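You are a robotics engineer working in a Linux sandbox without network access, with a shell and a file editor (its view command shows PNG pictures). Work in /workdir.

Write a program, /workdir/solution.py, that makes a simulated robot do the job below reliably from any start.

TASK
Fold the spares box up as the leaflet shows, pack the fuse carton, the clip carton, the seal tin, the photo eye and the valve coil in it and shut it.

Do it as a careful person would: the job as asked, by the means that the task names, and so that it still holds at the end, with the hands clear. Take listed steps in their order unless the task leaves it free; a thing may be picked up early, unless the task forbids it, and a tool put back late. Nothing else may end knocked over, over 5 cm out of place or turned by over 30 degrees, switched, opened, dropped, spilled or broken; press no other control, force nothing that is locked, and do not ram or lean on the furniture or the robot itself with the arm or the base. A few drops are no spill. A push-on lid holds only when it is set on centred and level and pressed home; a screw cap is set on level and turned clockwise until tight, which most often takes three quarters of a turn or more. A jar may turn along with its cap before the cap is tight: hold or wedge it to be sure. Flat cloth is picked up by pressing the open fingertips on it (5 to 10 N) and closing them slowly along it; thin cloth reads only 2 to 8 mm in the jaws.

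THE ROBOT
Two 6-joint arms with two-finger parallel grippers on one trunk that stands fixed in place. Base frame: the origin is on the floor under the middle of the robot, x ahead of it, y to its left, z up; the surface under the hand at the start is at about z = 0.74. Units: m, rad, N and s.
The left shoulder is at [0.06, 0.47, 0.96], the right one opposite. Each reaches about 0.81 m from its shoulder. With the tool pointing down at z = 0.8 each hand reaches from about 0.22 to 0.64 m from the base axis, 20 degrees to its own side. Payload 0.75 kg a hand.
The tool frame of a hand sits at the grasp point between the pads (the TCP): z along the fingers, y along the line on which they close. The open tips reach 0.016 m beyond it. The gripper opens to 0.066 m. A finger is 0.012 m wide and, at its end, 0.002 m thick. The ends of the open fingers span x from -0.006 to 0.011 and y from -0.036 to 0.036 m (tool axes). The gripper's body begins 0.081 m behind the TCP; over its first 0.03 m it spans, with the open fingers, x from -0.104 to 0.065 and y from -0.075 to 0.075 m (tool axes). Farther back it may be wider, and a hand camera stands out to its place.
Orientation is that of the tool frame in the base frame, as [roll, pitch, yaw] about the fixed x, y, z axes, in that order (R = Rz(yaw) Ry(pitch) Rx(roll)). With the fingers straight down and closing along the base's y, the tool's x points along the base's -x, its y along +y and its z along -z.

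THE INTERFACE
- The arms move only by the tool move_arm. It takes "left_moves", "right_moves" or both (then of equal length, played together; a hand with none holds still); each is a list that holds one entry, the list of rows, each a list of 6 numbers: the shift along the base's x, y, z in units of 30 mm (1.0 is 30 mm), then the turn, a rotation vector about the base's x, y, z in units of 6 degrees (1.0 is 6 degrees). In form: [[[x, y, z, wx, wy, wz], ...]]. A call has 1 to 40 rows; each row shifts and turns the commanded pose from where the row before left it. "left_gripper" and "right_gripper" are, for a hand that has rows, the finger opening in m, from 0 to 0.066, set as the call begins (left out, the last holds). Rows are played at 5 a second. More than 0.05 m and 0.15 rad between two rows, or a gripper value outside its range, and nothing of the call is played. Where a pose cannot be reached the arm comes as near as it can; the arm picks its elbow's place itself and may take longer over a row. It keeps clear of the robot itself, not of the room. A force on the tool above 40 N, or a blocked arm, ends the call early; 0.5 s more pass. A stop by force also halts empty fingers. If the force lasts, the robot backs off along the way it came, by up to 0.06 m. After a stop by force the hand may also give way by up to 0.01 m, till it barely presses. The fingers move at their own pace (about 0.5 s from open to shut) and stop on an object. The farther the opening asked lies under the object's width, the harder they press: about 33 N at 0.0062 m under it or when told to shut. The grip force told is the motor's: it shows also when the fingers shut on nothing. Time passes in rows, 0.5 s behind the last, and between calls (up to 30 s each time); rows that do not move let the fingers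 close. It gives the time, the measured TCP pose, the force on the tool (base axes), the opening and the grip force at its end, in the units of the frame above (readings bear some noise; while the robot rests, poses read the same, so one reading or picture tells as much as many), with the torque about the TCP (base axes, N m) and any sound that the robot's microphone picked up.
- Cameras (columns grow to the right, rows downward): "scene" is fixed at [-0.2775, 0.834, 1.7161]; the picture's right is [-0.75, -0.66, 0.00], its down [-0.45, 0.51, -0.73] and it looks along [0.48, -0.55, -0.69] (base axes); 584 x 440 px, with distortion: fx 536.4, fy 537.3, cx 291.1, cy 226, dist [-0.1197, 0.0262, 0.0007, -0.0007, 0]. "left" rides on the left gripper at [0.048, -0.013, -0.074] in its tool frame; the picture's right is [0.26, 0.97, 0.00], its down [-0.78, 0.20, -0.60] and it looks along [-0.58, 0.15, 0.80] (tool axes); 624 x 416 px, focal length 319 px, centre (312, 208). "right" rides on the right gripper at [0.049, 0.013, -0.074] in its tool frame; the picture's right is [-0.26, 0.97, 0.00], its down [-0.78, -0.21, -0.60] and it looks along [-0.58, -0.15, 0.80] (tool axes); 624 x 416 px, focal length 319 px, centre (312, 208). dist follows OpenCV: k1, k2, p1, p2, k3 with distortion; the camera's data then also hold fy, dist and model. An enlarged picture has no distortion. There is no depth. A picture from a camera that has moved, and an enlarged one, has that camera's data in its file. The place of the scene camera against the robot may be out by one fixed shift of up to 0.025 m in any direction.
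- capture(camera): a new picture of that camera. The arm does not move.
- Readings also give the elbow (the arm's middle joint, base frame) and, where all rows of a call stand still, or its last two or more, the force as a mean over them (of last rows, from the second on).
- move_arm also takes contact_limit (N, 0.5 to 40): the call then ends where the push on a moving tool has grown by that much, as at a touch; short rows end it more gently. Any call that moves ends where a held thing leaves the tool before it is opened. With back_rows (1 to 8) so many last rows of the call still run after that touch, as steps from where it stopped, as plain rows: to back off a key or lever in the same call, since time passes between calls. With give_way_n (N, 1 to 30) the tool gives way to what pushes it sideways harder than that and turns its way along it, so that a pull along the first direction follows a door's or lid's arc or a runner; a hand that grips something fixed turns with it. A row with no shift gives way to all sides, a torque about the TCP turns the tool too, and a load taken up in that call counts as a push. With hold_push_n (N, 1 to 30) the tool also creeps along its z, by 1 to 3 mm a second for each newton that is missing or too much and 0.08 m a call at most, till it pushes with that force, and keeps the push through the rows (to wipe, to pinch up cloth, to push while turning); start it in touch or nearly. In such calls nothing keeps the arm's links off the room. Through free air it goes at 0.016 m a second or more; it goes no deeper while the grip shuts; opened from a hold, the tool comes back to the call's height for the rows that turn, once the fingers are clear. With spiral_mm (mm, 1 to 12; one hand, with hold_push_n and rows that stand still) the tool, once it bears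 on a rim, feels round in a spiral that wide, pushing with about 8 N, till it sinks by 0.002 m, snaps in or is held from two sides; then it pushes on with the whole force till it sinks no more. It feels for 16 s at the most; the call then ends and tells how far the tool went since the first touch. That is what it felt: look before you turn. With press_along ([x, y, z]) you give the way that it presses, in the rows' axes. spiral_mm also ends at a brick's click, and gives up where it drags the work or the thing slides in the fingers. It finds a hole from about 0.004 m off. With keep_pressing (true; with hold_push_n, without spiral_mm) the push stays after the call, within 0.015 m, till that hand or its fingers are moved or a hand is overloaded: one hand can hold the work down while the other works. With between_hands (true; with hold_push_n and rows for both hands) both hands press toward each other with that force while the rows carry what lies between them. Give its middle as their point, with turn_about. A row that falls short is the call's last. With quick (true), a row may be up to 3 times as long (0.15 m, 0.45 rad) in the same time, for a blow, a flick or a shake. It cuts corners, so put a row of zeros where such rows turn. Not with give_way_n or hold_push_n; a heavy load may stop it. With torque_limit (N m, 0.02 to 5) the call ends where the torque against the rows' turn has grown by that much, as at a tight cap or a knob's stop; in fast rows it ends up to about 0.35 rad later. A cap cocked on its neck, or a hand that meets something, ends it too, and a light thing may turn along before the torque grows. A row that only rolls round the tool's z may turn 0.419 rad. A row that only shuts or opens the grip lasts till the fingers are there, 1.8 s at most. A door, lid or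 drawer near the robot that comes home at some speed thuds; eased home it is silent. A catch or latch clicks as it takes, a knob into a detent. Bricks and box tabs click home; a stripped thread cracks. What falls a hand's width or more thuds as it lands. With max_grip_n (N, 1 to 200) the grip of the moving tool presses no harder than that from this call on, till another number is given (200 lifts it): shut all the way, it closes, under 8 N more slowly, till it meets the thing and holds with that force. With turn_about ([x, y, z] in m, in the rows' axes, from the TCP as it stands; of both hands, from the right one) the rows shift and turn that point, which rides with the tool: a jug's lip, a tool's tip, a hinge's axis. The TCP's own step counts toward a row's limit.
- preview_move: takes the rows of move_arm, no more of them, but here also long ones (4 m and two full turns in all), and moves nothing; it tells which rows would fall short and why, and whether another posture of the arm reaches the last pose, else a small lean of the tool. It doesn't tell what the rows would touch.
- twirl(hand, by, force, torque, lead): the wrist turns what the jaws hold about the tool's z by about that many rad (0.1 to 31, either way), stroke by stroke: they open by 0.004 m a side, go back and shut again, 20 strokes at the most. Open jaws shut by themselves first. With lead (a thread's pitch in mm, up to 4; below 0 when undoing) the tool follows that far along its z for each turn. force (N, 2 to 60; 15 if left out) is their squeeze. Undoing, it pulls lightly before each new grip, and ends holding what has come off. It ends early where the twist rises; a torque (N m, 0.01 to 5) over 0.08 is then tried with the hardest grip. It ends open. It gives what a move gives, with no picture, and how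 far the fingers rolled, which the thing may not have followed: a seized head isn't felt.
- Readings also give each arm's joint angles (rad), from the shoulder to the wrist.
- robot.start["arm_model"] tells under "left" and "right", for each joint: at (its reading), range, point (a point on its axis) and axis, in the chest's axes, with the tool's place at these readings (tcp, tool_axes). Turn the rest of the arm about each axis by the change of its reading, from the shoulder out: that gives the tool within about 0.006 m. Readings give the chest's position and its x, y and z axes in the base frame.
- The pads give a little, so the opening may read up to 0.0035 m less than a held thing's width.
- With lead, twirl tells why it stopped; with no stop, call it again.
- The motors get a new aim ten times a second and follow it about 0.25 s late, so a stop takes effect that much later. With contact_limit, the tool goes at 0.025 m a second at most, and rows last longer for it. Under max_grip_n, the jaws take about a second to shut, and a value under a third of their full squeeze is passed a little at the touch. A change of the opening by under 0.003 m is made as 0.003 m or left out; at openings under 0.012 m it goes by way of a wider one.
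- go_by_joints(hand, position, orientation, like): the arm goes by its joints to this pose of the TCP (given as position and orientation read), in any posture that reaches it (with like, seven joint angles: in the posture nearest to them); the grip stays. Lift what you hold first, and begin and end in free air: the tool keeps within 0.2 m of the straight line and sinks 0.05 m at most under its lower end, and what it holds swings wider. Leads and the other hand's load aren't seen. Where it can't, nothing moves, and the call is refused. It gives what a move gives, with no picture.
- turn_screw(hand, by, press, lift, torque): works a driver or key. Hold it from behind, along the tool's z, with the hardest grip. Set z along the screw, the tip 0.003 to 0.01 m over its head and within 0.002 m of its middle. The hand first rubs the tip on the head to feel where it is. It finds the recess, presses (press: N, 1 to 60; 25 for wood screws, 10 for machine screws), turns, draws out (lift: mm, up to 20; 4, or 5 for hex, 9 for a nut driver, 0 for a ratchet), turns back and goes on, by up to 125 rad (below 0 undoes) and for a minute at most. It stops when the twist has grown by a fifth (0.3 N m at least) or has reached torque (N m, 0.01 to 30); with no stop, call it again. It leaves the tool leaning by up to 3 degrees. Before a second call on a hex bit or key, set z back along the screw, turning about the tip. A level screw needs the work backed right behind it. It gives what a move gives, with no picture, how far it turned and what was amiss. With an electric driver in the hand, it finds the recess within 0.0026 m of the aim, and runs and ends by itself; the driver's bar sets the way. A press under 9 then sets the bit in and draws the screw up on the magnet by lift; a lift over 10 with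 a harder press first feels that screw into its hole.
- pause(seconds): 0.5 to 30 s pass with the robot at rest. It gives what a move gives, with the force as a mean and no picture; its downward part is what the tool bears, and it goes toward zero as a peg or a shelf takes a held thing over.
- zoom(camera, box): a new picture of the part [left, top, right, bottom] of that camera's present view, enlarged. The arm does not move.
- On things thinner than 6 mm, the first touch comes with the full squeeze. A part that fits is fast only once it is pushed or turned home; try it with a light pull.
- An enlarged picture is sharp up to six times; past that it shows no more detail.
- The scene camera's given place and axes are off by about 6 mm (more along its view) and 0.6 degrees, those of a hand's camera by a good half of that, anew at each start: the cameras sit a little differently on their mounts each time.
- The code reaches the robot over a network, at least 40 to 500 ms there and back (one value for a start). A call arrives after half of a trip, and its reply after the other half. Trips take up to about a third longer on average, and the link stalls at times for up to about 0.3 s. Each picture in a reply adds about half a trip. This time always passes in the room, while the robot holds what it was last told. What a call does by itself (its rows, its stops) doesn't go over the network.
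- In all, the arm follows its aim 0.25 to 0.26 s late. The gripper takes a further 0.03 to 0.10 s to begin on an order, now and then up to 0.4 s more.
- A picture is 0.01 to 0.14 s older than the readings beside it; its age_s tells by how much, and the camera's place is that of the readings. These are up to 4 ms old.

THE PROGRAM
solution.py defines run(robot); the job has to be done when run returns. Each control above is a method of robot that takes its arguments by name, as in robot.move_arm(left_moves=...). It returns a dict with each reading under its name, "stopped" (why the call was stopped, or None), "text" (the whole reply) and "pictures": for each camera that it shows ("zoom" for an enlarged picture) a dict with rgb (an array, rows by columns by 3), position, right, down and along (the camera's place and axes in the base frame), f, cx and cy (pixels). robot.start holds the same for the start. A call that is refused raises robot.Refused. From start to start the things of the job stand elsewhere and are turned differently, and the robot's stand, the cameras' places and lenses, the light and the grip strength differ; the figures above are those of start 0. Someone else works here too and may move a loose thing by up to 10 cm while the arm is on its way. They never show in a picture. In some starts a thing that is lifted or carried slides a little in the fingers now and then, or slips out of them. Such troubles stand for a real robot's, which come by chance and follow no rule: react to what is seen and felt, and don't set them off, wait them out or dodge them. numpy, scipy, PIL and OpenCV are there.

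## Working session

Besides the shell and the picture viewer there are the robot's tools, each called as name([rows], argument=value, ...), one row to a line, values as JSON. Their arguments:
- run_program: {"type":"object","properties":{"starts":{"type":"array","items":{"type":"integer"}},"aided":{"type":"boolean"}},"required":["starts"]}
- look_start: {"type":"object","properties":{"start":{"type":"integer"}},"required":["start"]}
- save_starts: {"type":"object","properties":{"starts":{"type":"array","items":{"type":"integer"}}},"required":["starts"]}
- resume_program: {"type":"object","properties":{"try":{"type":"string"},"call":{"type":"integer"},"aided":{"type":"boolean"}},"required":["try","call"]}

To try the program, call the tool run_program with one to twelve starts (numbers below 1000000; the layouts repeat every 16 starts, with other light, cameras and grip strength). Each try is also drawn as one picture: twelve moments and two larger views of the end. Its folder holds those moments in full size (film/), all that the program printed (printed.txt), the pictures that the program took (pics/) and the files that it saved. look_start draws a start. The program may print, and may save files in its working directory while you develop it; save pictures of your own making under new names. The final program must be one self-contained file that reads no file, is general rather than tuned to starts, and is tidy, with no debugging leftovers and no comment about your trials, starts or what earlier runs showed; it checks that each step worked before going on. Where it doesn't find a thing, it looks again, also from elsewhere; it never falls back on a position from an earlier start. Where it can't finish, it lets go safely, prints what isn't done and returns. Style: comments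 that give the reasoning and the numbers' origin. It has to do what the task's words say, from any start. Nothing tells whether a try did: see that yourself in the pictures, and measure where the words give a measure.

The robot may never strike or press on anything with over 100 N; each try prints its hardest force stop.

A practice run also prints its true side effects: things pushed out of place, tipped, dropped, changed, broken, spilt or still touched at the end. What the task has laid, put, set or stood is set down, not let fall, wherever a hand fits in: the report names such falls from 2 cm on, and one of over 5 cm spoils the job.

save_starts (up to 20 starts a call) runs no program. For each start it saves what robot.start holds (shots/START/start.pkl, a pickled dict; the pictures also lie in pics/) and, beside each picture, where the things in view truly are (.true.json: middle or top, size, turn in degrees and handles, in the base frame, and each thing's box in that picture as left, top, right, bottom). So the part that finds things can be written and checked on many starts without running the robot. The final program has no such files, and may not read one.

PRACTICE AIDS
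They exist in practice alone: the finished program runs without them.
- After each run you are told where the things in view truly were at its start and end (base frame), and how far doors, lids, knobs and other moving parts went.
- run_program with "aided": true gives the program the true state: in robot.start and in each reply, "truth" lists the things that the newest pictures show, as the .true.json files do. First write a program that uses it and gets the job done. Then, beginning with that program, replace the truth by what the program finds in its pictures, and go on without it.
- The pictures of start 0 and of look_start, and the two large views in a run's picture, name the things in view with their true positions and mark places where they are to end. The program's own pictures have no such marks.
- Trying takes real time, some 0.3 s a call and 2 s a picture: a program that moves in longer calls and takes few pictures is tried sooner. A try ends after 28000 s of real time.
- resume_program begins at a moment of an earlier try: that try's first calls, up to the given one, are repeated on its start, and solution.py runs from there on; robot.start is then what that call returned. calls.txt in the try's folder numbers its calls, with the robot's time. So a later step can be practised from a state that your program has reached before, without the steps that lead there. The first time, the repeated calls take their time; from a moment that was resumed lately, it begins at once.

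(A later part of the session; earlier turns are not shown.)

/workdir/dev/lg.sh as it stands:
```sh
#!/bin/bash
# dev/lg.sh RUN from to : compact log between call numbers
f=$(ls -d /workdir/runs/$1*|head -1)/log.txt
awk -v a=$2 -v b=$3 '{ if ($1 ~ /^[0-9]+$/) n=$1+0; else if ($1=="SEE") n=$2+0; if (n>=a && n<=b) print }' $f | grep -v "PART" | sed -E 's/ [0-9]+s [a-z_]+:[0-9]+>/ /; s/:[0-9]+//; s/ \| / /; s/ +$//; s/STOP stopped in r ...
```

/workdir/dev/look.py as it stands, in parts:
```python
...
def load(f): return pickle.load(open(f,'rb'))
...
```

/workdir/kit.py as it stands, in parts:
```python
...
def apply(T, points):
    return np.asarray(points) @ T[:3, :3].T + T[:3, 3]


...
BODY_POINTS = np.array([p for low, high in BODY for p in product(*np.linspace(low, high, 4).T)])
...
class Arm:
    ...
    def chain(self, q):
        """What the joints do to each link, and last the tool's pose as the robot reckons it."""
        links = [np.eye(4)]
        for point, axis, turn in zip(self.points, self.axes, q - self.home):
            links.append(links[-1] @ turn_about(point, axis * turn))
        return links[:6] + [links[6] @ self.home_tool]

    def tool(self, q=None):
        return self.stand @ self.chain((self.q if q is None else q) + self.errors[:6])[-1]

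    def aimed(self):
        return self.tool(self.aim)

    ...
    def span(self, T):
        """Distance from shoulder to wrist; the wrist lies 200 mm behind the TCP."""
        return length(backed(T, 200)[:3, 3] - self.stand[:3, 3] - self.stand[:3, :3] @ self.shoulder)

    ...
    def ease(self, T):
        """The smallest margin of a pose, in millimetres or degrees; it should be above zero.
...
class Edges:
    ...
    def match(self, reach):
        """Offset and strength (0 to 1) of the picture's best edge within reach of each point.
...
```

```bash
cd /workdir; grep "SEE\|TROUBLE\|STOP\|CKPT\|=====" runs/070_start3/log.txt | cut -c1-200 | sed -n 1,75p
```

```text
===== 0 find the blank
CKPT 1 call 61
===== 1 clear the work area
151 254s put_aside:1803>move_part:1760 | r [92,-329,48,85,-337,48] e0.7 w10/0 F[0,0,0]   STOP stopped in row 6 (right hand): the held thing left the tool; the comma
CKPT 2 call 209
===== 2 fold up the far side
  SEE 225 ok [370.8 -17.   -2.4] err [ 0.7 -0.4 -0.1] 
  SEE 233 ok [371.7 -17.5  -2.4] err [ 1.6 -0.7  0.1] 
  SEE 241 ok [371.2 -17.7  -2.5] err [ 0.2 -0.7 -0.2] 
  SEE 249 ok [372.1 -18.5  -2.4] err [ 1.  -0.7  0. ] 
  SEE 257 ok [371.9 -19.6  -2.4] err [-0.2 -1.1 -0.1] 
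  SEE 273 ok [370.6 -19.6  -3.6] err [ 1.  -0.1 -0.1] far side -0(0)
  SEE 281 ok [371.7 -22.2  -3.7] err [ 0.6 -1.4  0. ] 
  SEE 289 ok [372.4 -22.8  -3.6] err [ 0.8 -1.   0. ] 
  SEE 297 ok [372.8 -23.6  -3.7] err [ 0.7 -0.8  0.1] 
  SEE 305 ok [374.8 -25.6  -3.7] err [ 1.  -0.8  0. ] 
  SEE 313 ok [374.7 -26.5  -3.9] err [ 0.2 -1.2  0.2] 
322 494s fold_flat:1409>pinch:1343 | r [90,-60,3,141,-60,1] e3.9 w50/0 F[-5,-4,1] fs=1 B=(370,-26,742,-7,0)  STOP stopped in row 2 (left hand): the force on the tool passed its limit a
  SEE 328 ok [358.9 -45.4  -6.7] err [ 0.8 -0.9 -0. ] far side -1(0)
  SEE 336 ok [362.4 -42.5  -6.8] err [ 1.  -1.2 -0.3] 
  SEE 356 ok [359.4 -41.9  -7. ] err [ 1.  -1.6 -0. ] far side 7(7)
  SEE 367 ok [354.  -42.5  -8.6] err [ 0.9 -1.7 -0. ] far side 81(81)
  SEE 375 ok [362.9 -44.1  -8.8] err [ 1.5 -1.3 -0.2] 
  SEE 383 ok [362.3 -43.1  -8.7] err [ 1.2 -1.3 -0.1] far side 87(87) far front ear 0(-11) far back ear 0(-11)
CKPT 3 call 383
===== 3 fold up the near side
  SEE 398 ok [386.4 -79.7  -7.3] err [ 1.3  0.3 -0. ] far front ear 0(-11) far back ear 0(-11)
  SEE 413 ok [407.3 -55.   -7.1] err [ 1.2 -1.7  0. ] far front ear 0(-11) far back ear 0(-11)
  SEE 421 ok [423.9 -34.5  -6.5] err [ 0.  -1.2 -0.1] far front ear 0(-11) far back ear 0(-11)
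  SEE 444 ok [425.8 -33.   -6.7] err [ 0.7 -1.7 -0.2] near side 9(10) far front ear 0(-11) far back ear 0(-11)
  SEE 452 ok [417.8 -25.6  -6.6] err [ 0.2 -1.3 -0.2] far front ear 0(-11) far back ear 0(-11)
  SEE 461 ok [424.1 -27.8  -4.8] err [-0.  -5.3 -0.2] near side 88(86) near front ear 0(-13) near back ear 0(-13) far front ear 0(-11) far back ear 0(-11)
CKPT 4 call 461
===== 4 turn in the near back ear
  SEE 478 ok [373.9  31.8 -10.9] err [-1.7  0.6 -0.2] near front ear 0(-13) near back ear 0(-13) far front ear 0(-11) far back ear 0(-11)
  SEE 500 ok [366.1  31.8  -8.2] err [ 0.3 -0.1  0.1] near front ear 0(-13) near back ear 0(-13) far front ear 0(-11) far back ear 0(-11)
  SEE 514 ok [345.6  39.6 -10.1] err [-0.3  1.7 -0. ] near front ear 0(-13) near back ear 0(-13) far front ear 0(-11) far back ear 0(-11)
  SEE 536 ok [365.4  30.   -5.2] err [ 0.3 -1.7 -0. ] near front ear 0(-13) near back ear 0(-13) far front ear 0(-11) far back ear 0(-11)
  SEE 550 ok [349.4  41.   -6.7] err [-0.7  1.3 -0.2] near front ear 0(-13) near back ear 0(-13) far front ear 0(-11) far back ear 0(-11)
  SEE 565 ok [360.6  33.8  -9.9] err [ 0.3 -0.4 -0. ] near side 87(87) near front ear 0(-13) near back ear 84(88) far front ear 0(-11) far back ear 0(-11)
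CKPT 5 call 565
===== 5 turn in the far back ear
  SEE 587 ok [359.8  35.3  -8. ] err [0.7 0.6 0.1] near front ear 0(-13) near back ear 84(88) far front ear 0(-11) far back ear 0(-11)
  SEE 602 ok [344.5  36.3  -9.3] err [-0.1  1.1 -0.2] near front ear 0(-13) near back ear 85(88) far front ear 0(-11) far back ear 0(-11)
  SEE 623 ok [364.4  35.8  -3. ] err [0.3 1.1 0.1] near front ear 0(-13) far front ear 0(-11) far back ear 0(-11)
  SEE 634 ok [352.5  38.4  -3.9] err [-0.6  1.4 -0.1] near front ear 0(-13) far front ear 0(-11) far back ear 0(-11)
  SEE 650 ok [352.3  35.3  -3.7] err [-0.8  0.6  0.2] near front ear 0(-13) near back ear 85(88) far side 71(70) far front ear 0(-8) far back ear 88(-12)
CKPT 6 call 650
===== 6 turn in the near front ear
  SEE 666 ok [362.4 -55.5  -2. ] err [ 0.6 -2.7 -0.1] near front ear 0(-13) far front ear 0(-8) far back ear 88(-12)
  SEE 680 ok [361.4 -57.   -1. ] err [ 1.1 -1.5  0.1] near side 88(87) near front ear 86(87) far front ear 0(-8) far back ear 88(-12)
CKPT 7 call 680
===== 7 turn in the far front ear
  SEE 693 ok [359.9 -57.1  -1.5] err [ 0.8 -1.3 -0.1] far side 87(87) far front ear 89(89) far back ear 88(-12)
CKPT 8 call 693
===== 8 raise and lock the front wall
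  SEE 707 ok [368.1 -21.4   0.4] err [ 0.3 -1.6  0.1] far back ear 88(-12)
  SEE 731 ok [369.5 -20.1   0.6] err [ 0.7 -1.3  0. ] front wall -1(-0) wall top 5(0) inner wall 8(12) far back ear 88(-12)
  SEE 748 ok [368.7 -19.8   0.6] err [-0.4 -1.3 -0. ] front wall 48(49) wall top 8(1) inner wall 8(14) near front ear 85(89) far back ear 88(-12)
  SEE 768 ok [369.6 -18.7   0.4] err [ 0.5 -0.4 -0.2] front wall 48(48) wall top 48(57) inner wall 43(29) near front ear 85(88) far back ear 88(-12)
799 1394s roll_front:1608>roll_through:1599 | r [-1,-61,18,-1,-84,21] e1.0 w23/2 F[4,3,3] wt=74 iw=91  STOP stopped in row 2 (right hand): the held thing left the tool; the comma
800 1395s roll_front:1608>roll_through:1599 | l [15,12,5] e23.6 w0/0 F[2,-3,-1] wt=78 iw=89 ns=88 B=(374,-21,742,1,0)  STOP stopped in row 4 (left hand): the force on the tool passed its limit a
  SEE 826 ok [375.1 -11.9   0.3] err [ 1.  -0.6  0.1] front wall 90(90) wall top 94(80) inner wall 94(99) near front ear 84(90) far back ear 88(-12)
CKPT 9 call 826
===== 9 crease the near wing
  SEE 845 NONE [392. -60.   0.] err [50.2 72.5 -9.2] wall top 94(80) inner wall 94(99) near front ear 84(90) far back ear 88(-12)
  SEE 845 ok [ 342.  -134.4    9.3] err [ 0.2 -1.9  0.1] wall top 94(80) inner wall 94(99) near front ear 84(90) far back ear 88(-12)
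  SEE 865 ok [395.6 -67.2   3.9] err [ 0.8 -0.4  0.1] wall top 94(80) inner wall 94(99) near front ear 84(90) far back ear 88(-12)
  SEE 874 ok [408.5 -56.1   3.6] err [3.9 2.5 2.1] wall top 94(80) inner wall 94(99) near front ear 84(90) far back ear 88(-12)
  SEE 899 ok [408.5 -56.2   3.5] err [3.7 2.3 2.1] wall top 94(80) inner wall 94(99) near front ear 84(90) near wing 13(15) far back ear 88(-12)
  SEE 908 ok [408.  -56.4   3.3] err [3.1 2.7 2.1] wall top 94(80) inner wall 94(99) near front ear 84(90) near wing 96(96) far back ear 88(-12)
CKPT 10 call 908
===== 10 crease the far wing
  SEE 917 ok [390.8 -60.5   4.8] err [-0.8  1.6 -0.2] wall top 94(80) inner wall 94(99) near front ear 84(90) far back ear 88(-12)
  SEE 938 ok [392. -58.   7.] err [0.1 2.3 0.5] wall top 94(80) inner wall 94(99) near front ear 84(90) far back ear 88(-12) far wing 4(5)
```

```bash
cd /workdir; dev/lg.sh 070_start3 209 260 190
```

```text
210 withdraw r [72,-524,105,36,-469,104] e0.6 w66/0 F[7,1,-1]
211 travel l [-13,366,99,-49,422,96] e6.4 w66/0 F[-4,0,0]
212 travel l [-12,45,10] e5.9 w0/17 F[-2,4,3]
213 press l [-11,47,12] e3.8 w0/17 F[-1,1,-3]
214 press l [-9,45,15] e1.3 w0/17 F[1,0,-4]
215 press l [-12,44,4] e2.1 w0/18 F[-5,5,22] B=(372,31,741,-3,0)
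216 drag l [-9,11,4] e6.0 w0/18 F[-3,13,22] B=(374,-1,741,-3,0)
217 drag l [-11,-4,4] e19.2 w0/17 F[-1,10,16] B=(371,-16,741,-3,0)
218 drag l [-11,-5,4] e18.7 w0/17 F[-2,8,16] B=(371,-17,741,-3,0)
219 drag l [-12,-5,4] e18.8 w0/17 F[-2,8,16]
220 drag l [-10,-5,4] e18.3 w0/18 F[-3,7,15] B=(372,-17,741,-3,0)
221 bear_down l [-10,-5,4] e18.3 w0/17 F[2,0,19]
222 travel r [11,-235,188,34,-296,181] e122.5 w66/0 F[-6,-2,-1]
223 travel r [-21,-156,223,44,-151,213] e7.3 w66/0 F[-5,-5,-2] B=(371,-17,741,-3,0)
  SEE 225 ok [370.8 -17.   -2.4] err [ 0.7 -0.4 -0.1]
226 drag l [-14,45,3] e38.2 w0/16 F[4,2,15]
227 drag l [-14,46,3] e38.4 w0/17 F[-4,6,16]
228 drag l [-14,44,4] e37.0 w0/17 F[-4,5,16] B=(372,-18,741,-3,0)
229 drag l [-14,44,4] e37.0 w0/18 F[-4,3,17]
230 bear_down l [-13,45,4] e37.8 w0/17 F[1,-4,18]
231 travel r [-26,-158,225,40,-154,218] e0.9 w66/0 F[-6,-5,-2] B=(372,-17,741,-3,0)
  SEE 233 ok [371.7 -17.5  -2.4] err [ 1.6 -0.7  0.1]
234 drag l [-15,45,4] e56.8 w0/17 F[5,-2,14]
235 drag l [-15,45,4] e57.1 w0/18 F[-4,4,15]
236 drag l [-14,45,4] e57.3 w0/17 F[-4,4,15] B=(372,-18,741,-3,0)
237 drag l [-14,45,4] e57.3 w0/17 F[-3,4,14]
238 bear_down l [-14,44,4] e56.3 w0/17 F[0,-2,20]
239 travel r [-24,-157,224,42,-153,218] e3.0 w66/0 F[-5,-4,-1]
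  SEE 241 ok [371.2 -17.7  -2.5] err [ 0.2 -0.7 -0.2]
242 drag l [-14,44,4] e75.2 w0/18 F[4,2,16]
243 drag l [-13,44,4] e75.4 w0/17 F[-6,8,18] B=(372,-18,741,-2,0)
244 drag l [-13,44,5] e75.0 w0/17 F[-6,7,18] B=(372,-18,741,-3,0)
245 drag l [-13,44,5] e75.0 w0/17 F[-6,8,18]
246 bear_down l [-14,44,3] e75.2 w0/17 F[-4,2,24] B=(373,-18,741,-3,0)
247 travel r [-26,-160,224,39,-157,217] e2.4 w66/0 F[-5,-5,-1]
  SEE 249 ok [372.1 -18.5  -2.4] err [ 1.  -0.7  0. ]
250 drag l [-15,45,4] e93.8 w0/17 F[3,6,20]
251 drag l [-14,45,4] e93.8 w0/17 F[-6,8,19] B=(373,-19,741,-3,0)
252 drag l [-13,45,3] e94.3 w0/17 F[-6,9,19]
253 drag l [-13,45,3] e94.3 w0/17 F[-6,8,18]
254 bear_down l [-14,44,4] e93.0 w0/16 F[0,-1,20]
255 travel r [-25,-157,226,40,-153,219] e1.8 w66/0 F[-5,-4,-1]
  SEE 257 ok [371.9 -19.6  -2.4] err [-0.2 -1.1 -0.1]
258 travel r [88,-51,12,153,-51,9] e4.0 w66/0 F[-8,-7,2]
259 pinch r [90,-56,11,156,-56,8] e2.1 w66/0 F[8,6,-2]
260 pinch r [88,-55,10,154,-55,7] e1.9 w66/0 F[9,7,-2]
```

```bash
cd /workdir; ls runs/070_start3 | grep -v ckpt; sed -n 215,222p runs/070_start3/calls.txt | cut -c1-400; cat > /tmp/t.py <<'E'
import sys,pickle; sys.path.insert(0,'/workdir')
import numpy as np, kit
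from kit import *
np.set_printoptions(linewidth=200,suppress=True,precision=3)
for c in ('c225','c233','c257'):
    b,d=pickle.load(open('/workdir/runs/070_start3/%s.ckpt'%c,'rb'))
    a=b.left
    print(c,'q',a.q,'aim',a.aim,'sent',a.sent,'bias',a.bias,'load',a.load)
    print(a.tool().round(2)[:3], a.span(a.tool()), a.span(a.aimed()), a.ease(a.tool()))
    print('cmd',a.command[:3,3], 'read',a.chain(a.q)[-1][:3,3], apply(a.tool(),BODY_POINTS).min(0))
E
python /tmp/t.py
```

```text
calls.txt
data
film
film.png
log.txt
pics
printed.txt
solution.py
215 363.8 s move_arm
216 365.6 s move_arm
217 366.6 s move_arm
218 367.4 s move_arm
219 368.3 s move_arm
220 369.1 s move_arm
221 369.9 s move_arm
222 378.6 s move_arm
c225 q [ 1.105  0.702  1.724 -0.955  0.384 -1.189] aim [ 1.126  0.733  1.651 -0.871  0.416 -1.265] sent [ 1.137  0.766  1.665 -0.843  0.428 -1.273] bias [ 0.008 -0.014 -0.002  0.014  0.003 -0.006] load [0.    0.035 0.023 0.009 0.003 0.001]
[[  0.88   0.     0.47 353.06]
 [  0.14  -0.96  -0.25  32.78]
 [  0.45   0.29  -0.85  18.05]] 436.6533472706221 451.6011223458552 8.007412065589172
cmd [336.342  21.2    -6.048] read [350.314  28.48   16.088] [189.902 -24.225  36.528]
c233 q [ 1.103  0.702  1.721 -0.944  0.384 -1.206] aim [ 1.158  0.764  1.585 -0.826  0.457 -1.291] sent [ 1.169  0.797  1.599 -0.797  0.469 -1.298] bias [ 0.008 -0.014 -0.002  0.014  0.003 -0.006] load [0.    0.035 0.023 0.01  0.004 0.001]
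[[  0.88   0.     0.47 353.79]
 [  0.13  -0.96  -0.25  32.54]
 [  0.45   0.28  -0.85  18.45]] 437.283960117502 464.7457217045098 8.007624408613442
cmd [328.455   3.696  -7.198] read [351.075  28.24   16.506] [190.881 -24.356  37.127]
c257 q [ 1.107  0.71   1.703 -0.923  0.401 -1.222] aim [ 1.247  0.863  1.373 -0.72   0.585 -1.345] sent [ 1.258  0.899  1.388 -0.689  0.598 -1.353] bias [ 0.008 -0.014 -0.002  0.014  0.003 -0.006] load [0.    0.037 0.024 0.013 0.005 0.001]
[[  0.88   0.01   0.47 354.33]
 [  0.14  -0.96  -0.24  30.1 ]
 [  0.45   0.28  -0.85  18.28]] 441.0413549333127 503.22897370601953 8.981938063392196
cmd [302.137 -46.185 -10.709] read [351.704  25.79   16.337] [191.08  -27.685  37.134]
```

```bash
cd /workdir; dev/lg.sh 070_start3 462 650 200 | grep -v "travel\|withdraw" | head -150
```

```text
465 press r [27,-98,12] e4.9 w0/17 F[4,3,-3]
466 press r [26,-95,15] e1.4 w0/18 F[6,5,-4]
467 press r [22,-99,3] e5.5 w0/18 F[-3,-3,24]
468 drag r [-10,-76,4] e5.6 w0/18 F[7,0,8] B=(403,1,742,-7,0)
469 drag r [-48,-47,4] e5.4 w0/18 F[5,2,2] B=(379,30,741,-11,0)
470 drag r [-49,-46,3] e5.3 w0/18 F[6,0,12] B=(378,31,742,-11,0)
471 drag r [-49,-46,3] e5.3 w0/18 F[2,-2,11]
472 drag r [-49,-46,3] e5.3 w0/19 F[3,-2,10]
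473 drag r [-49,-47,3] e5.5 w0/18 F[0,-5,11]
474 bear_down r [-50,-47,3] e5.5 w0/18 F[6,6,14]
  SEE 478 ok [373.9  31.8 -10.9] err [-1.7  0.6 -0.2] near front ear 0(-13) near back ear 0(-13) far front ear 0(-11) far back ear 0(-11)
483 press r [4,-34,9] e8.1 w0/19 F[6,10,-3]
484 press r [0,-31,13] e2.1 w0/19 F[5,9,-4]
485 press r [-1,-34,3] e3.7 w0/18 F[-4,-6,14] B=(376,29,741,-11,0)
487 press l [12,180,33] e28.2 w0/17 F[-4,3,1]
488 press l [10,197,21] e11.3 w0/16 F[-4,4,2]
489 press l [3,200,16] e3.3 w0/16 F[0,0,1]
490 press l [-4,204,4] e5.6 w0/16 F[-3,1,28]
491 drag l [-41,209,3] e14.3 w0/17 F[9,-5,8] | r [-6,-34,3] e2.7 w0/19 F[4,1,12] B=(369,31,741,-9,0)
492 drag l [-56,206,3] e13.0 w0/17 F[8,-2,4] | r [-8,-33,4] e1.2 w0/18 F[6,4,12] B=(367,31,741,-8,0)
493 drag l [-57,206,3] e13.3 w0/16 F[4,-1,12] | r [-8,-33,4] e1.2 w0/18 F[1,-2,7]
494 drag l [-57,206,3] e13.0 w0/16 F[3,0,11] | r [-8,-33,3] e1.5 w0/19 F[-1,-4,8]
495 drag l [-56,206,3] e13.4 w0/17 F[1,0,12] | r [-8,-34,3] e1.8 w0/19 F[-2,-6,9]
  SEE 500 ok [366.1  31.8  -8.2] err [ 0.3 -0.1  0.1] near front ear 0(-13) near back ear 0(-13) far front ear 0(-11) far back ear 0(-11)
503 press r [28,-95,19] e5.1 w0/19 F[1,1,2]
504 press r [25,-96,14] e1.1 w0/18 F[1,1,2]
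505 press r [24,-99,3] e3.4 w0/19 F[-4,-4,25]
506 drag r [5,-101,3] e5.1 w0/19 F[8,5,8] B=(351,32,742,-9,0)
507 drag r [5,-101,4] e4.7 w0/19 F[4,-2,9]
508 drag r [1,-97,4] e6.8 w0/19 F[0,-3,5] B=(348,36,742,-10,0)
509 drag r [-3,-94,3] e11.0 w0/19 F[-1,2,6] B=(348,38,742,-10,0)
510 bear_down r [-2,-94,4] e10.4 w0/19 F[3,10,18]
  SEE 514 ok [345.6  39.6 -10.1] err [-0.3  1.7 -0. ] near front ear 0(-13) near back ear 0(-13) far front ear 0(-11) far back ear 0(-11)
519 press r [2,-33,9] e6.7 w0/19 F[5,9,-3]
520 press r [1,-31,13] e2.6 w0/19 F[4,10,-2]
521 press r [-1,-35,4] e4.5 w0/19 F[2,2,23] B=(348,34,741,-10,0)
523 press l [8,179,34] e28.5 w0/19 F[-4,2,2]
524 press l [7,194,21] e10.5 w0/19 F[-4,3,1]
525 press l [0,201,16] e1.4 w0/19 F[-2,2,2]
526 press l [-1,203,3] e4.1 w0/18 F[-4,0,32]
527 bear_down l [-1,203,3] e3.7 w0/19 F[-7,5,22]
528 drag l [-27,197,3] e8.7 w0/19 F[7,-2,1] | r [9,-36,3] e11.8 w0/19 F[-14,-7,27] B=(354,33,741,-8,0)
529 drag l [-27,195,3] e7.7 w0/18 F[1,0,3] | r [22,-36,3] e2.0 w0/19 F[-8,-1,13] B=(364,32,741,-6,0)
530 drag l [-26,194,3] e7.4 w0/20 F[-2,4,15] | r [25,-36,3] e4.1 w0/19 F[-9,-2,15] B=(366,31,741,-5,0)
531 drag l [-26,194,3] e7.2 w0/19 F[-5,5,17] | r [25,-36,3] e4.1 w0/19 F[-8,-1,15]
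  SEE 536 ok [365.4  30.   -5.2] err [ 0.3 -1.7 -0. ] near front ear 0(-13) near back ear 0(-13) far front ear 0(-11) far back ear 0(-11)
539 press r [29,-96,17] e4.6 w0/19 F[5,6,-3]
540 press r [25,-95,15] e0.3 w0/19 F[4,6,-4]
541 press r [23,-99,3] e4.7 w0/19 F[-2,-2,24]
542 drag r [9,-97,4] e4.3 w0/19 F[8,3,9] B=(356,35,742,-6,0)
543 drag r [8,-96,4] e4.9 w0/19 F[0,-4,8] B=(354,36,742,-6,0)
544 drag r [1,-91,4] e11.1 w0/19 F[-1,-3,3] B=(352,40,742,-7,0)
545 drag r [-2,-88,3] e15.7 w0/19 F[-2,2,10]
546 bear_down r [-2,-88,3] e15.5 w0/19 F[4,10,15]
  SEE 550 ok [349.4  41.   -6.7] err [-0.7  1.3 -0.2] near front ear 0(-13) near back ear 0(-13) far front ear 0(-11) far back ear 0(-11)
552 902s fold_ear l [-123,124,22,-83,122,25] e8.5 w40/0 F[0,0,3]
553 903s fold_ear l [-117,124,25,-78,124,28] e3.0 w40/0 F[-2,5,1]
554 904s fold_ear l [-117,124,28,-78,124,31] e0.5 w40/0 F[-2,4,0]
555 906s fold_ear l [-97,123,30] e1.6 w2/15 F[-2,2,2] nbe=0 B=(352,38,742,-7,0)
556 912s fold_ear l [-94,33,30] e21.4 w2/13 F[7,-16,7] ns=77 nbe=151 B=(341,39,741,-3,0)
557 913s fold_ear l [-89,33,27] e14.9 w3/14 F[-4,-1,6] ns=87 B=(342,39,741,-3,0)
558 913s fold_ear l [-77,38,29] e2.4 w2/13 F[-3,1,-4] fw=1 bw=-1 ns=88 nbe=149 B=(350,38,743,-7,1)
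559 921s fold_ear pause fw=2 nbe=150 B=(350,38,744,-7,1)
560 924s fold_ear l [-36,73,32] e14.9 w2/13 F[-1,-1,-1] fw=3 bw=-2 ns=92 nbe=90 B=(361,34,745,-10,3)
561 925s fold_ear l [-45,88,65,-45,69,66] e6.8 w20/0 F[0,-1,-4] fw=0 bw=0 ns=87 nbe=88 B=(362,34,742,-10,0)
  SEE 565 ok [360.6  33.8  -9.9] err [ 0.3 -0.4 -0. ] near side 87(87) near front ear 0(-13) near back ear 84(88) far front ear 0(-11) far back ear 0(-11)
CKPT 5 call 565
===== 5 turn in the far back ear
570 press r [3,-32,9] e7.1 w0/19 F[6,10,-3]
571 press r [0,-31,13] e1.9 w0/19 F[7,10,-3]
572 press r [-2,-33,4] e3.6 w0/19 F[-2,-4,13] B=(361,32,741,-10,0)
574 press l [5,178,35] e28.9 w0/16 F[-3,3,1]
575 press l [7,194,21] e10.2 w0/16 F[-5,3,2]
576 press l [2,200,16] e2.0 w0/16 F[-1,0,2]
577 press l [-2,204,3] e4.2 w0/17 F[-4,1,25]
578 drag l [-33,207,3] e11.7 w0/16 F[8,-5,6] | r [-1,-33,4] e5.3 w0/19 F[-2,4,14] B=(361,34,741,-9,0)
579 drag l [-36,207,3] e12.2 w0/16 F[9,-2,8] | r [0,-33,4] e4.8 w0/19 F[-10,-8,13] B=(361,34,741,-8,0)
580 drag l [-36,207,3] e12.4 w0/16 F[8,4,16] | r [1,-33,4] e4.3 w0/19 F[-8,-6,10]
581 drag l [-36,207,3] e12.4 w0/17 F[6,4,14] | r [0,-33,4] e4.5 w0/19 F[-6,-6,11]
582 drag l [-36,207,3] e12.0 w0/17 F[4,5,14] | r [0,-33,4] e4.5 w0/19 F[-8,-8,11]
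  SEE 587 ok [359.8  35.3  -8. ] err [0.7 0.6 0.1] near front ear 0(-13) near back ear 84(88) far front ear 0(-11) far back ear 0(-11)
590 press r [29,-96,17] e4.4 w0/19 F[2,1,2]
591 press r [26,-98,13] e3.1 w0/19 F[5,6,-3]
592 press r [24,-98,13] e3.4 w0/19 F[4,5,-3]
593 press r [25,-97,4] e2.4 w0/19 F[-2,-3,24]
594 drag r [12,-103,3] e4.8 w0/18 F[7,5,8] B=(349,31,742,-9,0)
595 drag r [12,-103,4] e4.4 w0/19 F[4,-1,8]
596 drag r [8,-99,5] e6.6 w0/19 F[-2,-4,3] B=(347,35,742,-9,0)
597 drag r [6,-99,3] e8.3 w0/19 F[0,-1,10] B=(346,35,742,-9,0)
598 bear_down r [7,-99,3] e8.0 w0/19 F[4,8,14]
  SEE 602 ok [344.5  36.3  -9.3] err [-0.1  1.1 -0.2] near front ear 0(-13) near back ear 85(88) far front ear 0(-11) far back ear 0(-11)
607 press r [3,-34,9] e7.1 w0/19 F[6,10,-4]
608 press r [0,-30,13] e2.2 w0/18 F[6,9,-4]
609 press r [-2,-36,3] e6.4 w0/18 F[0,1,25] B=(346,32,741,-9,0)
611 press l [6,176,33] e28.8 w0/18 F[-3,2,1]
612 press l [8,194,20] e10.2 w0/20 F[-2,2,2]
613 press l [3,200,17] e3.9 w0/19 F[0,0,2]
614 press l [-4,203,3] e4.9 w0/19 F[-2,-1,23]
615 drag l [-23,206,3] e12.3 w0/19 F[8,-2,7] | r [9,-31,4] e11.7 w0/18 F[-9,-1,21] B=(354,36,741,-6,0)
616 drag l [-24,200,4] e8.9 w0/18 F[5,1,6] | r [20,-33,3] e1.8 w0/19 F[-11,-5,18] B=(362,34,741,-4,0)
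617 drag l [-25,199,3] e9.2 w0/19 F[-1,3,8] | r [25,-33,3] e4.0 w0/18 F[-12,-6,15] B=(365,34,741,-3,0)
618 drag l [-24,198,3] e8.3 w0/19 F[-3,2,14] | r [25,-32,4] e4.4 w0/18 F[-7,0,15]
  SEE 623 ok [364.4  35.8  -3. ] err [0.3 1.1 0.1] near front ear 0(-13) far front ear 0(-11) far back ear 0(-11)
625 press r [-1,-101,4] e5.6 w0/19 F[0,0,25]
626 drag r [-9,-104,4] e4.6 w0/19 F[8,5,10] B=(357,32,742,-3,0)
627 drag r [-10,-104,4] e5.4 w0/19 F[3,1,8] B=(357,31,742,-3,0)
628 drag r [-12,-102,4] e4.6 w0/19 F[0,-4,6] B=(356,33,742,-4,0)
629 drag r [-14,-98,4] e5.4 w0/19 F[0,0,4] B=(355,37,742,-4,0)
630 bear_down r [-14,-98,4] e5.8 w0/19 F[5,10,18] B=(355,36,742,-4,0)
  SEE 634 ok [352.5  38.4  -3.9] err [-0.6  1.4 -0.1] near front ear 0(-13) far front ear 0(-11) far back ear 0(-11)
636 1067s fold_ear l [121,124,26,81,122,27] e4.7 w40/0 F[0,0,5] bw=-2 fs=50 ffe=-3 fbe=-12 B=(355,36,743,-4,1)
637 1068s fold_ear l [118,123,24,78,123,26] e4.8 w40/0 F[5,-4,-2] bw=-1 fs=51
638 1069s fold_ear l [117,123,27,77,123,29] e2.1 w40/0 F[7,-6,-3] fs=62 ffe=-6 fbe=-14
639 1070s fold_ear l [116,124,28,77,124,30] e1.5 w40/0 F[2,-3,-3] fs=63 ffe=-7 B=(355,35,742,-4,1)
640 1072s fold_ear l [98,127,29] e3.1 w0/19 F[3,-2,-2] bw=0 fs=70 ffe=-8 fbe=-12 B=(355,35,742,-4,0)
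641 1077s fold_ear l [57,48,31] e20.3 w0/19 F[-6,6,0]
642 1078s fold_ear l [67,37,31] e9.2 w0/19 F[-6,5,2]
643 1079s fold_ear l [74,39,31] e2.2 w0/19 F[-7,7,0]
644 1086s fold_ear pause B=(354,34,742,-4,0)
645 1089s fold_ear l [62,77,30] e10.7 w0/19 F[7,-8,-4]
646 1091s fold_ear l [57,86,65,57,66,65] e5.1 w20/0 F[0,0,-4]
  SEE 650 ok [352.3  35.3  -3.7] err [-0.8  0.6  0.2] near front ear 0(-13) near back ear 85(88) far side 71(70) far front ear 0(-8) far back ear 88(-12)
CKPT 6 call 650
===== 6 turn in the near front ear
```

```bash
cd /workdir; dev/lg.sh 070_start3 484 490 200;  dev/lg.sh 070_start3 630 637 200; for s in 6 11 14; do echo; echo == $s; grep -n "fold_ear" runs/070_start$s/log.txt | grep -v pause | awk '{print}' | grep "STOP\|e[0-9][0-9]\.[0-9] w40" | cut -c1-220; done
```

```text
484 press r [0,-31,13] e2.1 w0/19 F[5,9,-4]
485 press r [-1,-34,3] e3.7 w0/18 F[-4,-6,14] B=(376,29,741,-11,0)
486 travel l [-37,209,37] e45.5 w0/17 F[-3,3,2]
487 press l [12,180,33] e28.2 w0/17 F[-4,3,1]
488 press l [10,197,21] e11.3 w0/16 F[-4,4,2]
489 press l [3,200,16] e3.3 w0/16 F[0,0,1]
490 press l [-4,204,4] e5.6 w0/16 F[-3,1,28]
630 bear_down r [-14,-98,4] e5.8 w0/19 F[5,10,18] B=(355,36,742,-4,0)
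631 travel l [5,206,105] e3.4 w0/19 F[5,-3,-1]
632 travel l [31,167,212,-35,158,212] e10.9 w66/0 F[-3,3,0]
  SEE 634 ok [352.5  38.4  -3.9] err [-0.6  1.4 -0.1] near front ear 0(-13) far front ear 0(-11) far back ear 0(-11)
635 travel l [90,102,50,50,100,52] e39.0 w40/0 F[-6,5,1]
636 1067s fold_ear l [121,124,26,81,122,27] e4.7 w40/0 F[0,0,5] bw=-2 fs=50 ffe=-3 fbe=-12 B=(355,36,743,-4,1)
637 1068s fold_ear l [118,123,24,78,123,26] e4.8 w40/0 F[5,-4,-2] bw=-1 fs=51

== 6
269:301 560s fold_ear:1473 | l [-120,127,45,-79,125,45] e15.8 w40/1 F[-2,2,7] fw=-1 wt=1 ns=78 nbe=-21  STOP stopped in row 4 (left hand): the force on the tool passed its limit a
335:367 707s fold_ear:1473 | r [-75,-125,42,-114,-125,35] e11.2 w40/0 F[-2,-9,21] B=(368,-54,741,-6,0)  
336:368 708s fold_ear:1473 | r [-75,-124,41,-114,-125,34] e10.4 w40/0 F[1,1,3] nfe=-28  STOP stopped in row 1 (right hand): the force on the tool passed its limit 

== 11
299:332 742s fold_ear:1473 | l [-120,125,45,-80,122,45] e15.8 w40/1 F[-2,0,3] fw=-1 wt=1 ns=79 nbe=-22 B=(346,27,742,-6,0)  STOP stopped in row 4 (left hand): the force on the tool passed its limit a
358:391 899s fold_ear:1473 | r [-83,-124,52,-123,-125,47] e20.3 w40/0 F[-2,-3,2] ns=81 nfe=-27 B=(368,-59,741,-6,0)  STOP stopped in row 4 (right hand): the force on the tool passed its limit 

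== 14
291:334 693s fold_ear:1473 | l [-120,125,48,-79,123,45] e17.5 w40/1 F[-1,1,6] fw=-1 wt=1 ns=80 nbe=-28 B=(371,31,742,-3,0)  STOP stopped in row 4 (left hand): the force on the tool passed its limit a
```

```bash
cd /workdir; cat > /tmp/t.py <<'E'
import re,glob,collections
import numpy as np
d=collections.defaultdict(list)
for f in glob.glob('/workdir/runs/070_*/log.txt'):
    for l in open(f):
        m=re.match(r'(\d+) \d+s (\S+).* e([\d.]+) w',l)
        if m and 'travel' in m.group(2): d[re.sub(r':\d+>','>',m.group(2))].append(float(m.group(3)))
for k,v in sorted(d.items()): print(k,len(v),np.percentile(v,[50,75,90,100]).round(1))
E
python /tmp/t.py
```

```text
fold_ear>travel:1053 45 [ 4.5  6.5  9.7 39. ]
lift_lid>travel:1053 6 [ 9.7 12.2 13.2 13.5]
lower_lid>travel:1053 9 [ 4.9  8.3  9.2 10.6]
park>travel:1050 56 [  4.8   7.4  11.6 436.2]
park>travel:1053 174 [  5.8   8.1  13.6 519.1]
pick_up>travel:1053 109 [ 6.1 10.7 31.7 90.5]
pinch>travel:1053 72 [4.3 6.4 7.7 8.9]
press>travel:1050 12 [2.2 2.9 4.7 6.4]
press>travel:1053 252 [  7.7  29.3 122.1 311.9]
push_front>travel:1053 21 [ 4.8  9.9 11.9 12.9]
roll_front>travel:1053 10 [ 8.4  9.3 10.2 11. ]
sweep>travel:1053 58 [ 5.2  6.9  9.1 13.3]
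views>travel:1050 191 [ 3.   4.   5.3 38.9]
views>travel:1053 728 [  4.3   6.2   9.1 122.5]
```

```bash
cd /workdir; grep -H "travel" runs/070_*/log.txt | awk '{for(i=1;i<=NF;i++) if ($i ~ /^e[0-9]+\.[0-9]$/ && substr($i,2)+0>60) print}' | sed 's/runs.070_start//; s/.log.txt:/ /' | cut -c1-150 | head -70
```

```text
1 194 298s views:1098>travel:1053 | r [24,-221,188,54,-279,182] e110.5 w66/0 F[-4,-4,-1]   
1 268 454s press:1174>travel:1053 | l [10,134,119] e126.3 w0/15 F[2,-2,1] B=(369,-35,742,-5,0)  
1 315 544s press:1174>travel:1053 | r [21,-96,98] e82.6 w0/15 F[-3,-4,1]   
1 325 562s views:1098>travel:1053 | l [-20,77,228,-81,96,242] e89.9 w66/0 F[-5,4,-3]   
1 380 675s park:1064>travel:1053 | l [-122,401,253,-127,338,272] e69.4 w66/0 F[0,-1,-4]   
10 208 432s press:1174>travel:1053 | l [-12,137,107] e121.0 w0/23 F[4,-6,-2] B=(363,-36,742,-5,0)  
10 263 557s press:1174>travel:1053 | r [24,-95,103] e87.8 w0/24 F[-4,-2,1]   
10 296 633s press:1174>travel:1053 | r [27,-93,108] e92.8 w0/23 F[-4,-4,0]   
10 372 831s press:1174>travel:1053 | l [14,45,77] e61.4 w0/24 F[-3,4,2] B=(373,-54,742,-6,0)  
10 548 1220s press:1174>travel:1053 | r [0,82,106] e123.0 w0/24 F[-5,-8,0] fw=90 B=(394,-60,742,-4,0)  
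10 628 1369s press:1174>travel:1053 | r [-12,59,87] e122.4 w0/24 F[5,7,-2] fw=90 B=(403,-59,742,5,0)  
11 242 529s press:1174>travel:1053 | l [7,143,107] e122.1 w0/26 F[1,0,1] B=(356,-44,742,-5,0)  
11 287 635s press:1174>travel:1053 | r [23,-96,100] e84.6 w0/24 F[-4,-3,0]   
11 321 718s press:1174>travel:1053 | r [25,-96,106] e90.0 w0/26 F[-3,-4,2]   
11 612 1434s press:1174>travel:1053 | r [-5,84,106] e122.3 w0/24 F[-1,-2,0]   
11 655 1534s press:1174>travel:1053 | r [-2,60,96] e128.0 w0/24 F[5,6,-2] fw=90 B=(362,-66,742,1,0)  
12 274 552s press:1174>travel:1053 | l [3,104,104] e98.7 w0/26 F[-2,2,2] B=(366,-34,742,-7,0)  
12 382 807s press:1174>travel:1053 | l [-9,159,113] e117.2 w0/26 F[0,0,3]   
12 578 1266s press:1174>travel:1053 | r [-3,82,108] e124.9 w0/26 F[-5,-7,-1] fw=90  
12 673 1426s press:1174>travel:1053 | r [13,76,111] e128.1 w0/26 F[1,2,2] fw=90  
14 276 560s press:1174>travel:1053 | l [12,142,100] e116.7 w0/0 F[2,-1,1] B=(364,-31,742,0,0)  
14 584 1327s press:1174>travel:1053 | r [-8,94,106] e123.5 w0/25 F[-4,-9,0]   
14 636 1435s press:1174>travel:1053 | r [-2,59,88] e124.0 w0/26 F[6,7,-2] fw=90 ns=84 B=(400,-63,742,3,0)  
14 725 1646s pick_up:1734>travel:1053 | r [112,-368,127,48,-354,125] e90.5 w66/0 F[-2,0,0]   
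15 149 252s views:1098>travel:1053 | r [-3,-225,188,20,-286,183] e111.0 w66/0 F[-3,-2,0]   
15 285 500s press:1174>travel:1053 | l [5,140,109] e122.1 w0/21 F[2,-1,2] B=(363,-43,742,-4,0)  
15 402 773s press:1174>travel:1053 | l [0,144,108] e133.9 w0/23 F[1,0,2] B=(372,-62,742,-7,0)  
15 572 1117s press:1174>travel:1053 | r [-12,79,96] e118.4 w0/24 F[-4,-7,0] B=(389,-75,742,-3,0)  
15 614 1198s press:1174>travel:1053 | r [2,73,102] e122.2 w0/24 F[3,4,-3] fw=90 B=(383,-71,742,3,0)  
15 703 1376s pick_up:1734>travel:1053 | r [5,-411,127,-58,-392,125] e83.1 w66/0 F[5,1,-1]   
15 713 1402s pick_up:1734>travel:1053 | r [9,-411,128,-54,-392,126] e84.5 w66/0 F[5,1,0]   
15 723 1427s pick_up:1734>travel:1053 | r [8,-412,127,-55,-393,125] e82.7 w66/0 F[6,2,-1]   
15 733 1452s pick_up:1734>travel:1053 | r [8,-412,128,-55,-393,126] e83.9 w66/0 F[4,1,-2]   
15 743 1478s pick_up:1734>travel:1053 | r [6,-411,126,-57,-392,124] e83.0 w66/0 F[4,2,0]   
3 222 379s views:1098>travel:1053 | r [11,-235,188,34,-296,181] e122.5 w66/0 F[-6,-2,-1]   
3 384 610s press:1174>travel:1053 | l [38,240,110] e203.5 w0/0 F[6,-3,-3] B=(361,-41,742,-9,0)  
3 385 612s press:1174>travel:1053 | l [44,167,17] e110.8 w0/0 F[-3,2,2]   
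3 463 736s press:1174>travel:1053 | r [21,-95,96] e81.3 w0/18 F[-5,-4,1]   
3 479 762s park:1064>travel:1053 | l [-54,400,254,-43,334,254] e79.8 w66/0 F[6,-2,1]   
3 501 811s press:1174>travel:1053 | r [28,-100,105] e90.0 w0/19 F[-4,-4,1]   
3 515 831s park:1064>travel:1053 | l [-33,391,261,-20,327,262] e65.7 w66/0 F[6,-1,1]   
3 537 879s press:1174>travel:1053 | r [24,-95,106] e90.3 w0/19 F[-4,-5,1]   
3 566 938s park:1064>travel:1053 | l [-42,407,254,-30,342,253] e73.4 w66/0 F[6,-1,1]   
3 588 986s press:1174>travel:1053 | r [24,-95,104] e89.0 w0/18 F[-3,-4,2]   
3 603 1007s park:1064>travel:1053 | l [-28,393,259,-15,329,260] e64.9 w66/0 F[6,-2,1] B=(346,34,742,-9,0)  
3 694 1207s press:1174>travel:1053 | l [-14,145,101] e138.9 w0/19 F[-4,4,1] B=(357,-56,742,-1,0)  
3 827 1433s park:1064>travel:1050 | l [-27,-17,104] e109.6 w0/0 F[3,-6,-3] nbe=88 B=(323,-89,742,10,0)  
5 194 345s views:1098>travel:1053 | r [24,-210,188,53,-269,183] e100.2 w66/0 F[-4,-2,-1]   
5 296 562s press:1174>travel:1053 | l [-2,105,98] e93.9 w0/18 F[-4,4,2] B=(370,-26,742,-8,0)  
5 327 631s press:1174>travel:1053 | l [3,149,102] e123.1 w0/18 F[-4,3,2]   
5 369 725s press:1174>travel:1053 | r [22,-97,98] e82.2 w0/17 F[-4,-3,1]   
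5 404 803s press:1174>travel:1053 | r [25,-97,106] e90.1 w0/17 F[-2,-3,2]   
5 444 905s press:1174>travel:1053 | l [-7,155,113] e115.1 w0/18 F[1,0,3]   
5 672 1414s press:1174>travel:1053 | r [-5,83,106] e122.9 w0/18 F[-5,-7,0] fw=90 B=(386,-59,742,-3,0)  
5 746 1555s press:1174>travel:1053 | r [8,60,94] e127.3 w0/19 F[4,5,-3] fw=90 B=(403,-63,742,5,0)  
6 162 290s press:1174>travel:1053 | l [-15,40,101] e86.0 w0/25 F[-2,7,1]   
6 242 440s press:1174>travel:1053 | l [-5,148,101] e122.6 w0/25 F[1,0,3] B=(353,-43,742,-3,0)  
6 411 821s press:1174>travel:1053 | l [9,89,106] e99.2 w0/24 F[-5,4,0] B=(364,-51,742,-7,0)  
6 569 1168s press:1174>travel:1053 | r [-5,84,107] e122.9 w0/26 F[-5,-7,0] B=(375,-66,742,-5,0)  
6 614 1256s press:1174>travel:1053 | r [24,63,104] e133.4 w0/26 F[5,6,-2] fw=90 B=(371,-60,742,1,0)  
7 248 441s press:1174>travel:1053 | l [-2,143,105] e122.2 w0/22 F[1,0,2] B=(367,-34,742,-2,0)  
7 331 614s press:1174>travel:1053 | r [23,-94,106] e90.7 w0/21 F[-3,-4,2] fs=85  
7 580 1160s press:1174>travel:1053 | r [0,80,105] e123.2 w0/20 F[-5,-7,0] fw=90  
7 632 1255s press:1174>travel:1053 | r [-33,60,90] e123.6 w0/20 F[3,6,-2] fw=90 B=(369,-57,742,0,0)  
9 179 304s views:1098>travel:1053 | r [49,-181,190,65,-244,185] e87.6 w66/0 F[2,1,-2]   
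9 205 337s press:1174>travel:1053 | l [-110,88,55] e114.4 w0/26 F[0,0,2]   
9 222 356s press:1174>travel:1053 | l [-47,98,36] e67.7 w0/26 F[0,-2,0]   
9 246 385s press:1174>travel:1053 | l [64,108,97] e120.8 w0/26 F[3,-6,-4]   
9 336 494s press:1174>travel:1053 | l [96,-4,110] e147.3 w0/26 F[-3,11,1]   
9 360 522s press:1174>travel:1053 | l [149,58,126] e197.1 w0/26 F[-4,3,1]   
```

```bash
cd /workdir; cat > /tmp/t.py <<'E'
import re,glob,collections
import numpy as np
for f in sorted(glob.glob('/workdir/runs/070_*/log.txt')):
    L=[l for l in open(f) if l[0].isdigit()]
    for l,n in zip(L,L[1:]):
        m=re.match(r'(\d+) \d+s (\S+).* e([\d.]+) w',l); m2=re.match(r'(\d+) \d+s (\S+)',n)
        if m and 'travel' in m.group(2) and float(m.group(3))>20 and not (m2.group(2)==m.group(2) and int(m2.group(1))==int(m.group(1))+1): print(f[23:25],l.strip()[:130])
E
python /tmp/t.py
```

```text
1/ 325 562s views:1098>travel:1053 | l [-20,77,228,-81,96,242] e89.9 w66/0 F[-5,4,-3]
1/ 333 569s views:1098>travel:1053 | l [7,141,209,-58,142,221] e31.2 w66/0 F[-6,4,-2]
1/ 367 650s press:1174>travel:1053 | l [-8,137,19] e40.7 w0/17 F[-3,4,2]
1/ 386 694s press:1174>travel:1053 | l [-26,221,12] e33.9 w0/18 F[-4,4,2]Traceback (most recent call last):
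  File "/tmp/t.py", line 7, in <module>
    if m and 'travel' in m.group(2) and float(m.group(3))>20 and not (m2.group(2)==m.group(2) and int(m2.group(1))==int(m.group(1))+1): print(f[23:25],l.strip()[:130])
                                                                      ^^^^^^^^
AttributeError: 'NoneType' object has no attribute 'group'
```

```bash
cd /workdir; sed -i 's/if m and /if m and m2 and /' /tmp/t.py; python /tmp/t.py | cut -c1-125 | head -90
```

```text
1/ 325 562s views:1098>travel:1053 | l [-20,77,228,-81,96,242] e89.9 w66/0 F[-5,4,-3]
1/ 333 569s views:1098>travel:1053 | l [7,141,209,-58,142,221] e31.2 w66/0 F[-6,4,-2]
1/ 367 650s press:1174>travel:1053 | l [-8,137,19] e40.7 w0/17 F[-3,4,2]
1/ 386 694s press:1174>travel:1053 | l [-26,221,12] e33.9 w0/18 F[-4,4,2]
12 674 1430s press:1174>travel:1053 | r [31,162,23] e32.0 w0/26 F[-6,-8,2] fw=94
12 725 1532s park:1064>travel:1053 | r [-84,-278,231,-86,-344,228] e23.8 w66/0 F[5,2,0] fw=94
12 859 1757s views:1098>travel:1053 | r [-89,-415,192,-91,-481,186] e31.7 w66/0 F[3,0,1]
12 927 1870s press:1174>travel:1053 | r [-8,-103,68] e26.1 w0/22 F[-4,-3,2] fw=90
14 330 682s views:1098>travel:1053 | l [10,144,212,-53,154,227] e29.0 w66/0 F[-5,4,-1]
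15 700 1366s views:1098>travel:1053 | r [-11,-101,229,54,-101,222] e24.6 w66/0 F[-6,-6,-3]
15 710 1392s views:1098>travel:1053 | r [-14,-99,230,52,-99,223] e21.3 w66/0 F[-6,-6,-3]
15 730 1442s views:1098>travel:1053 | r [-13,-98,228,53,-98,221] e21.7 w66/0 F[-6,-6,-2]
15 740 1468s views:1098>travel:1053 | r [-11,-98,229,54,-99,222] e23.2 w66/0 F[-6,-6,-1]
15 750 1493s views:1098>travel:1053 | r [-10,-99,228,55,-99,221] e24.1 w66/0 F[-5,-5,-2]
3/ 385 612s press:1174>travel:1053 | l [44,167,17] e110.8 w0/0 F[-3,2,2]
3/ 400 631s press:1174>travel:1053 | l [-16,62,25] e28.2 w0/0 F[-4,5,2]
3/ 475 749s views:1098>travel:1050 | l [89,183,108] e38.9 w0/0 F[6,-3,-4] B=(377,31,742,-11,0)
3/ 476 756s views:1098>travel:1053 | l [29,132,221,-37,130,215] e36.2 w66/0 F[-4,4,-2] B=(377,30,742,-11,0)
3/ 479 762s park:1064>travel:1053 | l [-54,400,254,-43,334,254] e79.8 w66/0 F[6,-2,1]
3/ 486 783s press:1174>travel:1053 | l [-37,209,37] e45.5 w0/17 F[-3,3,2]
3/ 515 831s park:1064>travel:1053 | l [-33,391,261,-20,327,262] e65.7 w66/0 F[6,-1,1]
3/ 522 851s press:1174>travel:1053 | l [-33,214,39] e44.6 w0/19 F[-4,2,2]
3/ 551 900s fold_ear:1473>travel:1053 | l [-145,152,67,-106,154,64] e36.1 w40/0 F[-2,3,2] B=(351,38,742,-7,0)
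3/ 562 927s views:1098>travel:1050 | l [-31,147,115,-29,128,116] e33.0 w20/0 F[4,-4,-2]
3/ 563 930s views:1098>travel:1053 | l [49,160,221,-16,150,222] e24.2 w66/0 F[-1,2,1]
3/ 566 938s park:1064>travel:1053 | l [-42,407,254,-30,342,253] e73.4 w66/0 F[6,-1,1]
3/ 573 959s press:1174>travel:1053 | l [-37,220,42] e50.7 w0/17 F[-2,2,2]
3/ 603 1007s park:1064>travel:1053 | l [-28,393,259,-15,329,260] e64.9 w66/0 F[6,-2,1] B=(346,34,742,-9,0)
3/ 610 1027s press:1174>travel:1053 | l [-33,219,41] e47.5 w0/19 F[-3,3,2]
3/ 635 1066s fold_ear:1473>travel:1053 | l [90,102,50,50,100,52] e39.0 w40/0 F[-6,5,1]
3/ 647 1092s views:1098>travel:1050 | l [72,160,110,74,140,110] e26.2 w20/0 F[7,-5,-2]
3/ 652 1106s press:1174>travel:1053 | l [15,121,20] e28.4 w0/19 F[-4,3,2]
3/ 695 1213s press:1174>travel:1053 | l [-43,42,27] e42.7 w0/19 F[-2,4,21] ns=92 nbe=87 B=(353,-56,741,-1,0)
3/ 827 1433s park:1064>travel:1050 | l [-27,-17,104] e109.6 w0/0 F[3,-6,-3] nbe=88 B=(323,-89,742,10,0)
5/ 747 1559s press:1174>travel:1053 | r [22,146,9] e27.2 w0/19 F[-4,-4,2] fw=96
5/ 786 1644s views:1098>travel:1053 | l [36,359,215,-28,371,224] e23.5 w66/0 F[-5,1,-2]
5/ 791 1657s park:1064>travel:1053 | r [-79,-307,252,-87,-373,254] e24.7 w66/0 F[5,1,0] fw=96
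6/ 615 1259s press:1174>travel:1053 | r [35,148,19] e37.0 w0/25 F[-5,-6,2] fw=95
6/ 659 1344s views:1098>travel:1053 | l [29,354,215,-36,365,225] e29.5 w66/0 F[-4,1,-1]
6/ 746 1478s views:1098>travel:1053 | r [48,-440,211,47,-505,203] e20.1 w66/0 F[6,0,0]
6/ 766 1514s views:1098>travel:1053 | r [-20,-147,225,45,-147,215] e24.4 w66/0 F[-6,-5,-2]
6/ 872 1690s press:1174>travel:1053 | r [-11,-102,67] e26.2 w0/26 F[-4,-4,3]
7/ 673 1344s views:1098>travel:1053 | l [27,361,215,-38,369,225] e25.1 w66/0 F[-4,1,-1]
9/ 165 284s press:1174>travel:1053 | l [-19,45,48] e34.5 w0/25 F[-2,6,5]
9/ 205 337s press:1174>travel:1053 | l [-110,88,55] e114.4 w0/26 F[0,0,2]
9/ 222 356s press:1174>travel:1053 | l [-47,98,36] e67.7 w0/26 F[0,-2,0]
9/ 246 385s press:1174>travel:1053 | l [64,108,97] e120.8 w0/26 F[3,-6,-4]
9/ 336 494s press:1174>travel:1053 | l [96,-4,110] e147.3 w0/26 F[-3,11,1]
9/ 360 522s press:1174>travel:1053 | l [149,58,126] e197.1 w0/26 F[-4,3,1]
9/ 378 551s press:1174>travel:1053 | l [24,133,315] e311.9 w0/26 F[-3,2,-2]
9/ 385 563s park:1064>travel:1050 | l [40,-14,487] e436.2 w0/26 F[-3,8,-7]
```

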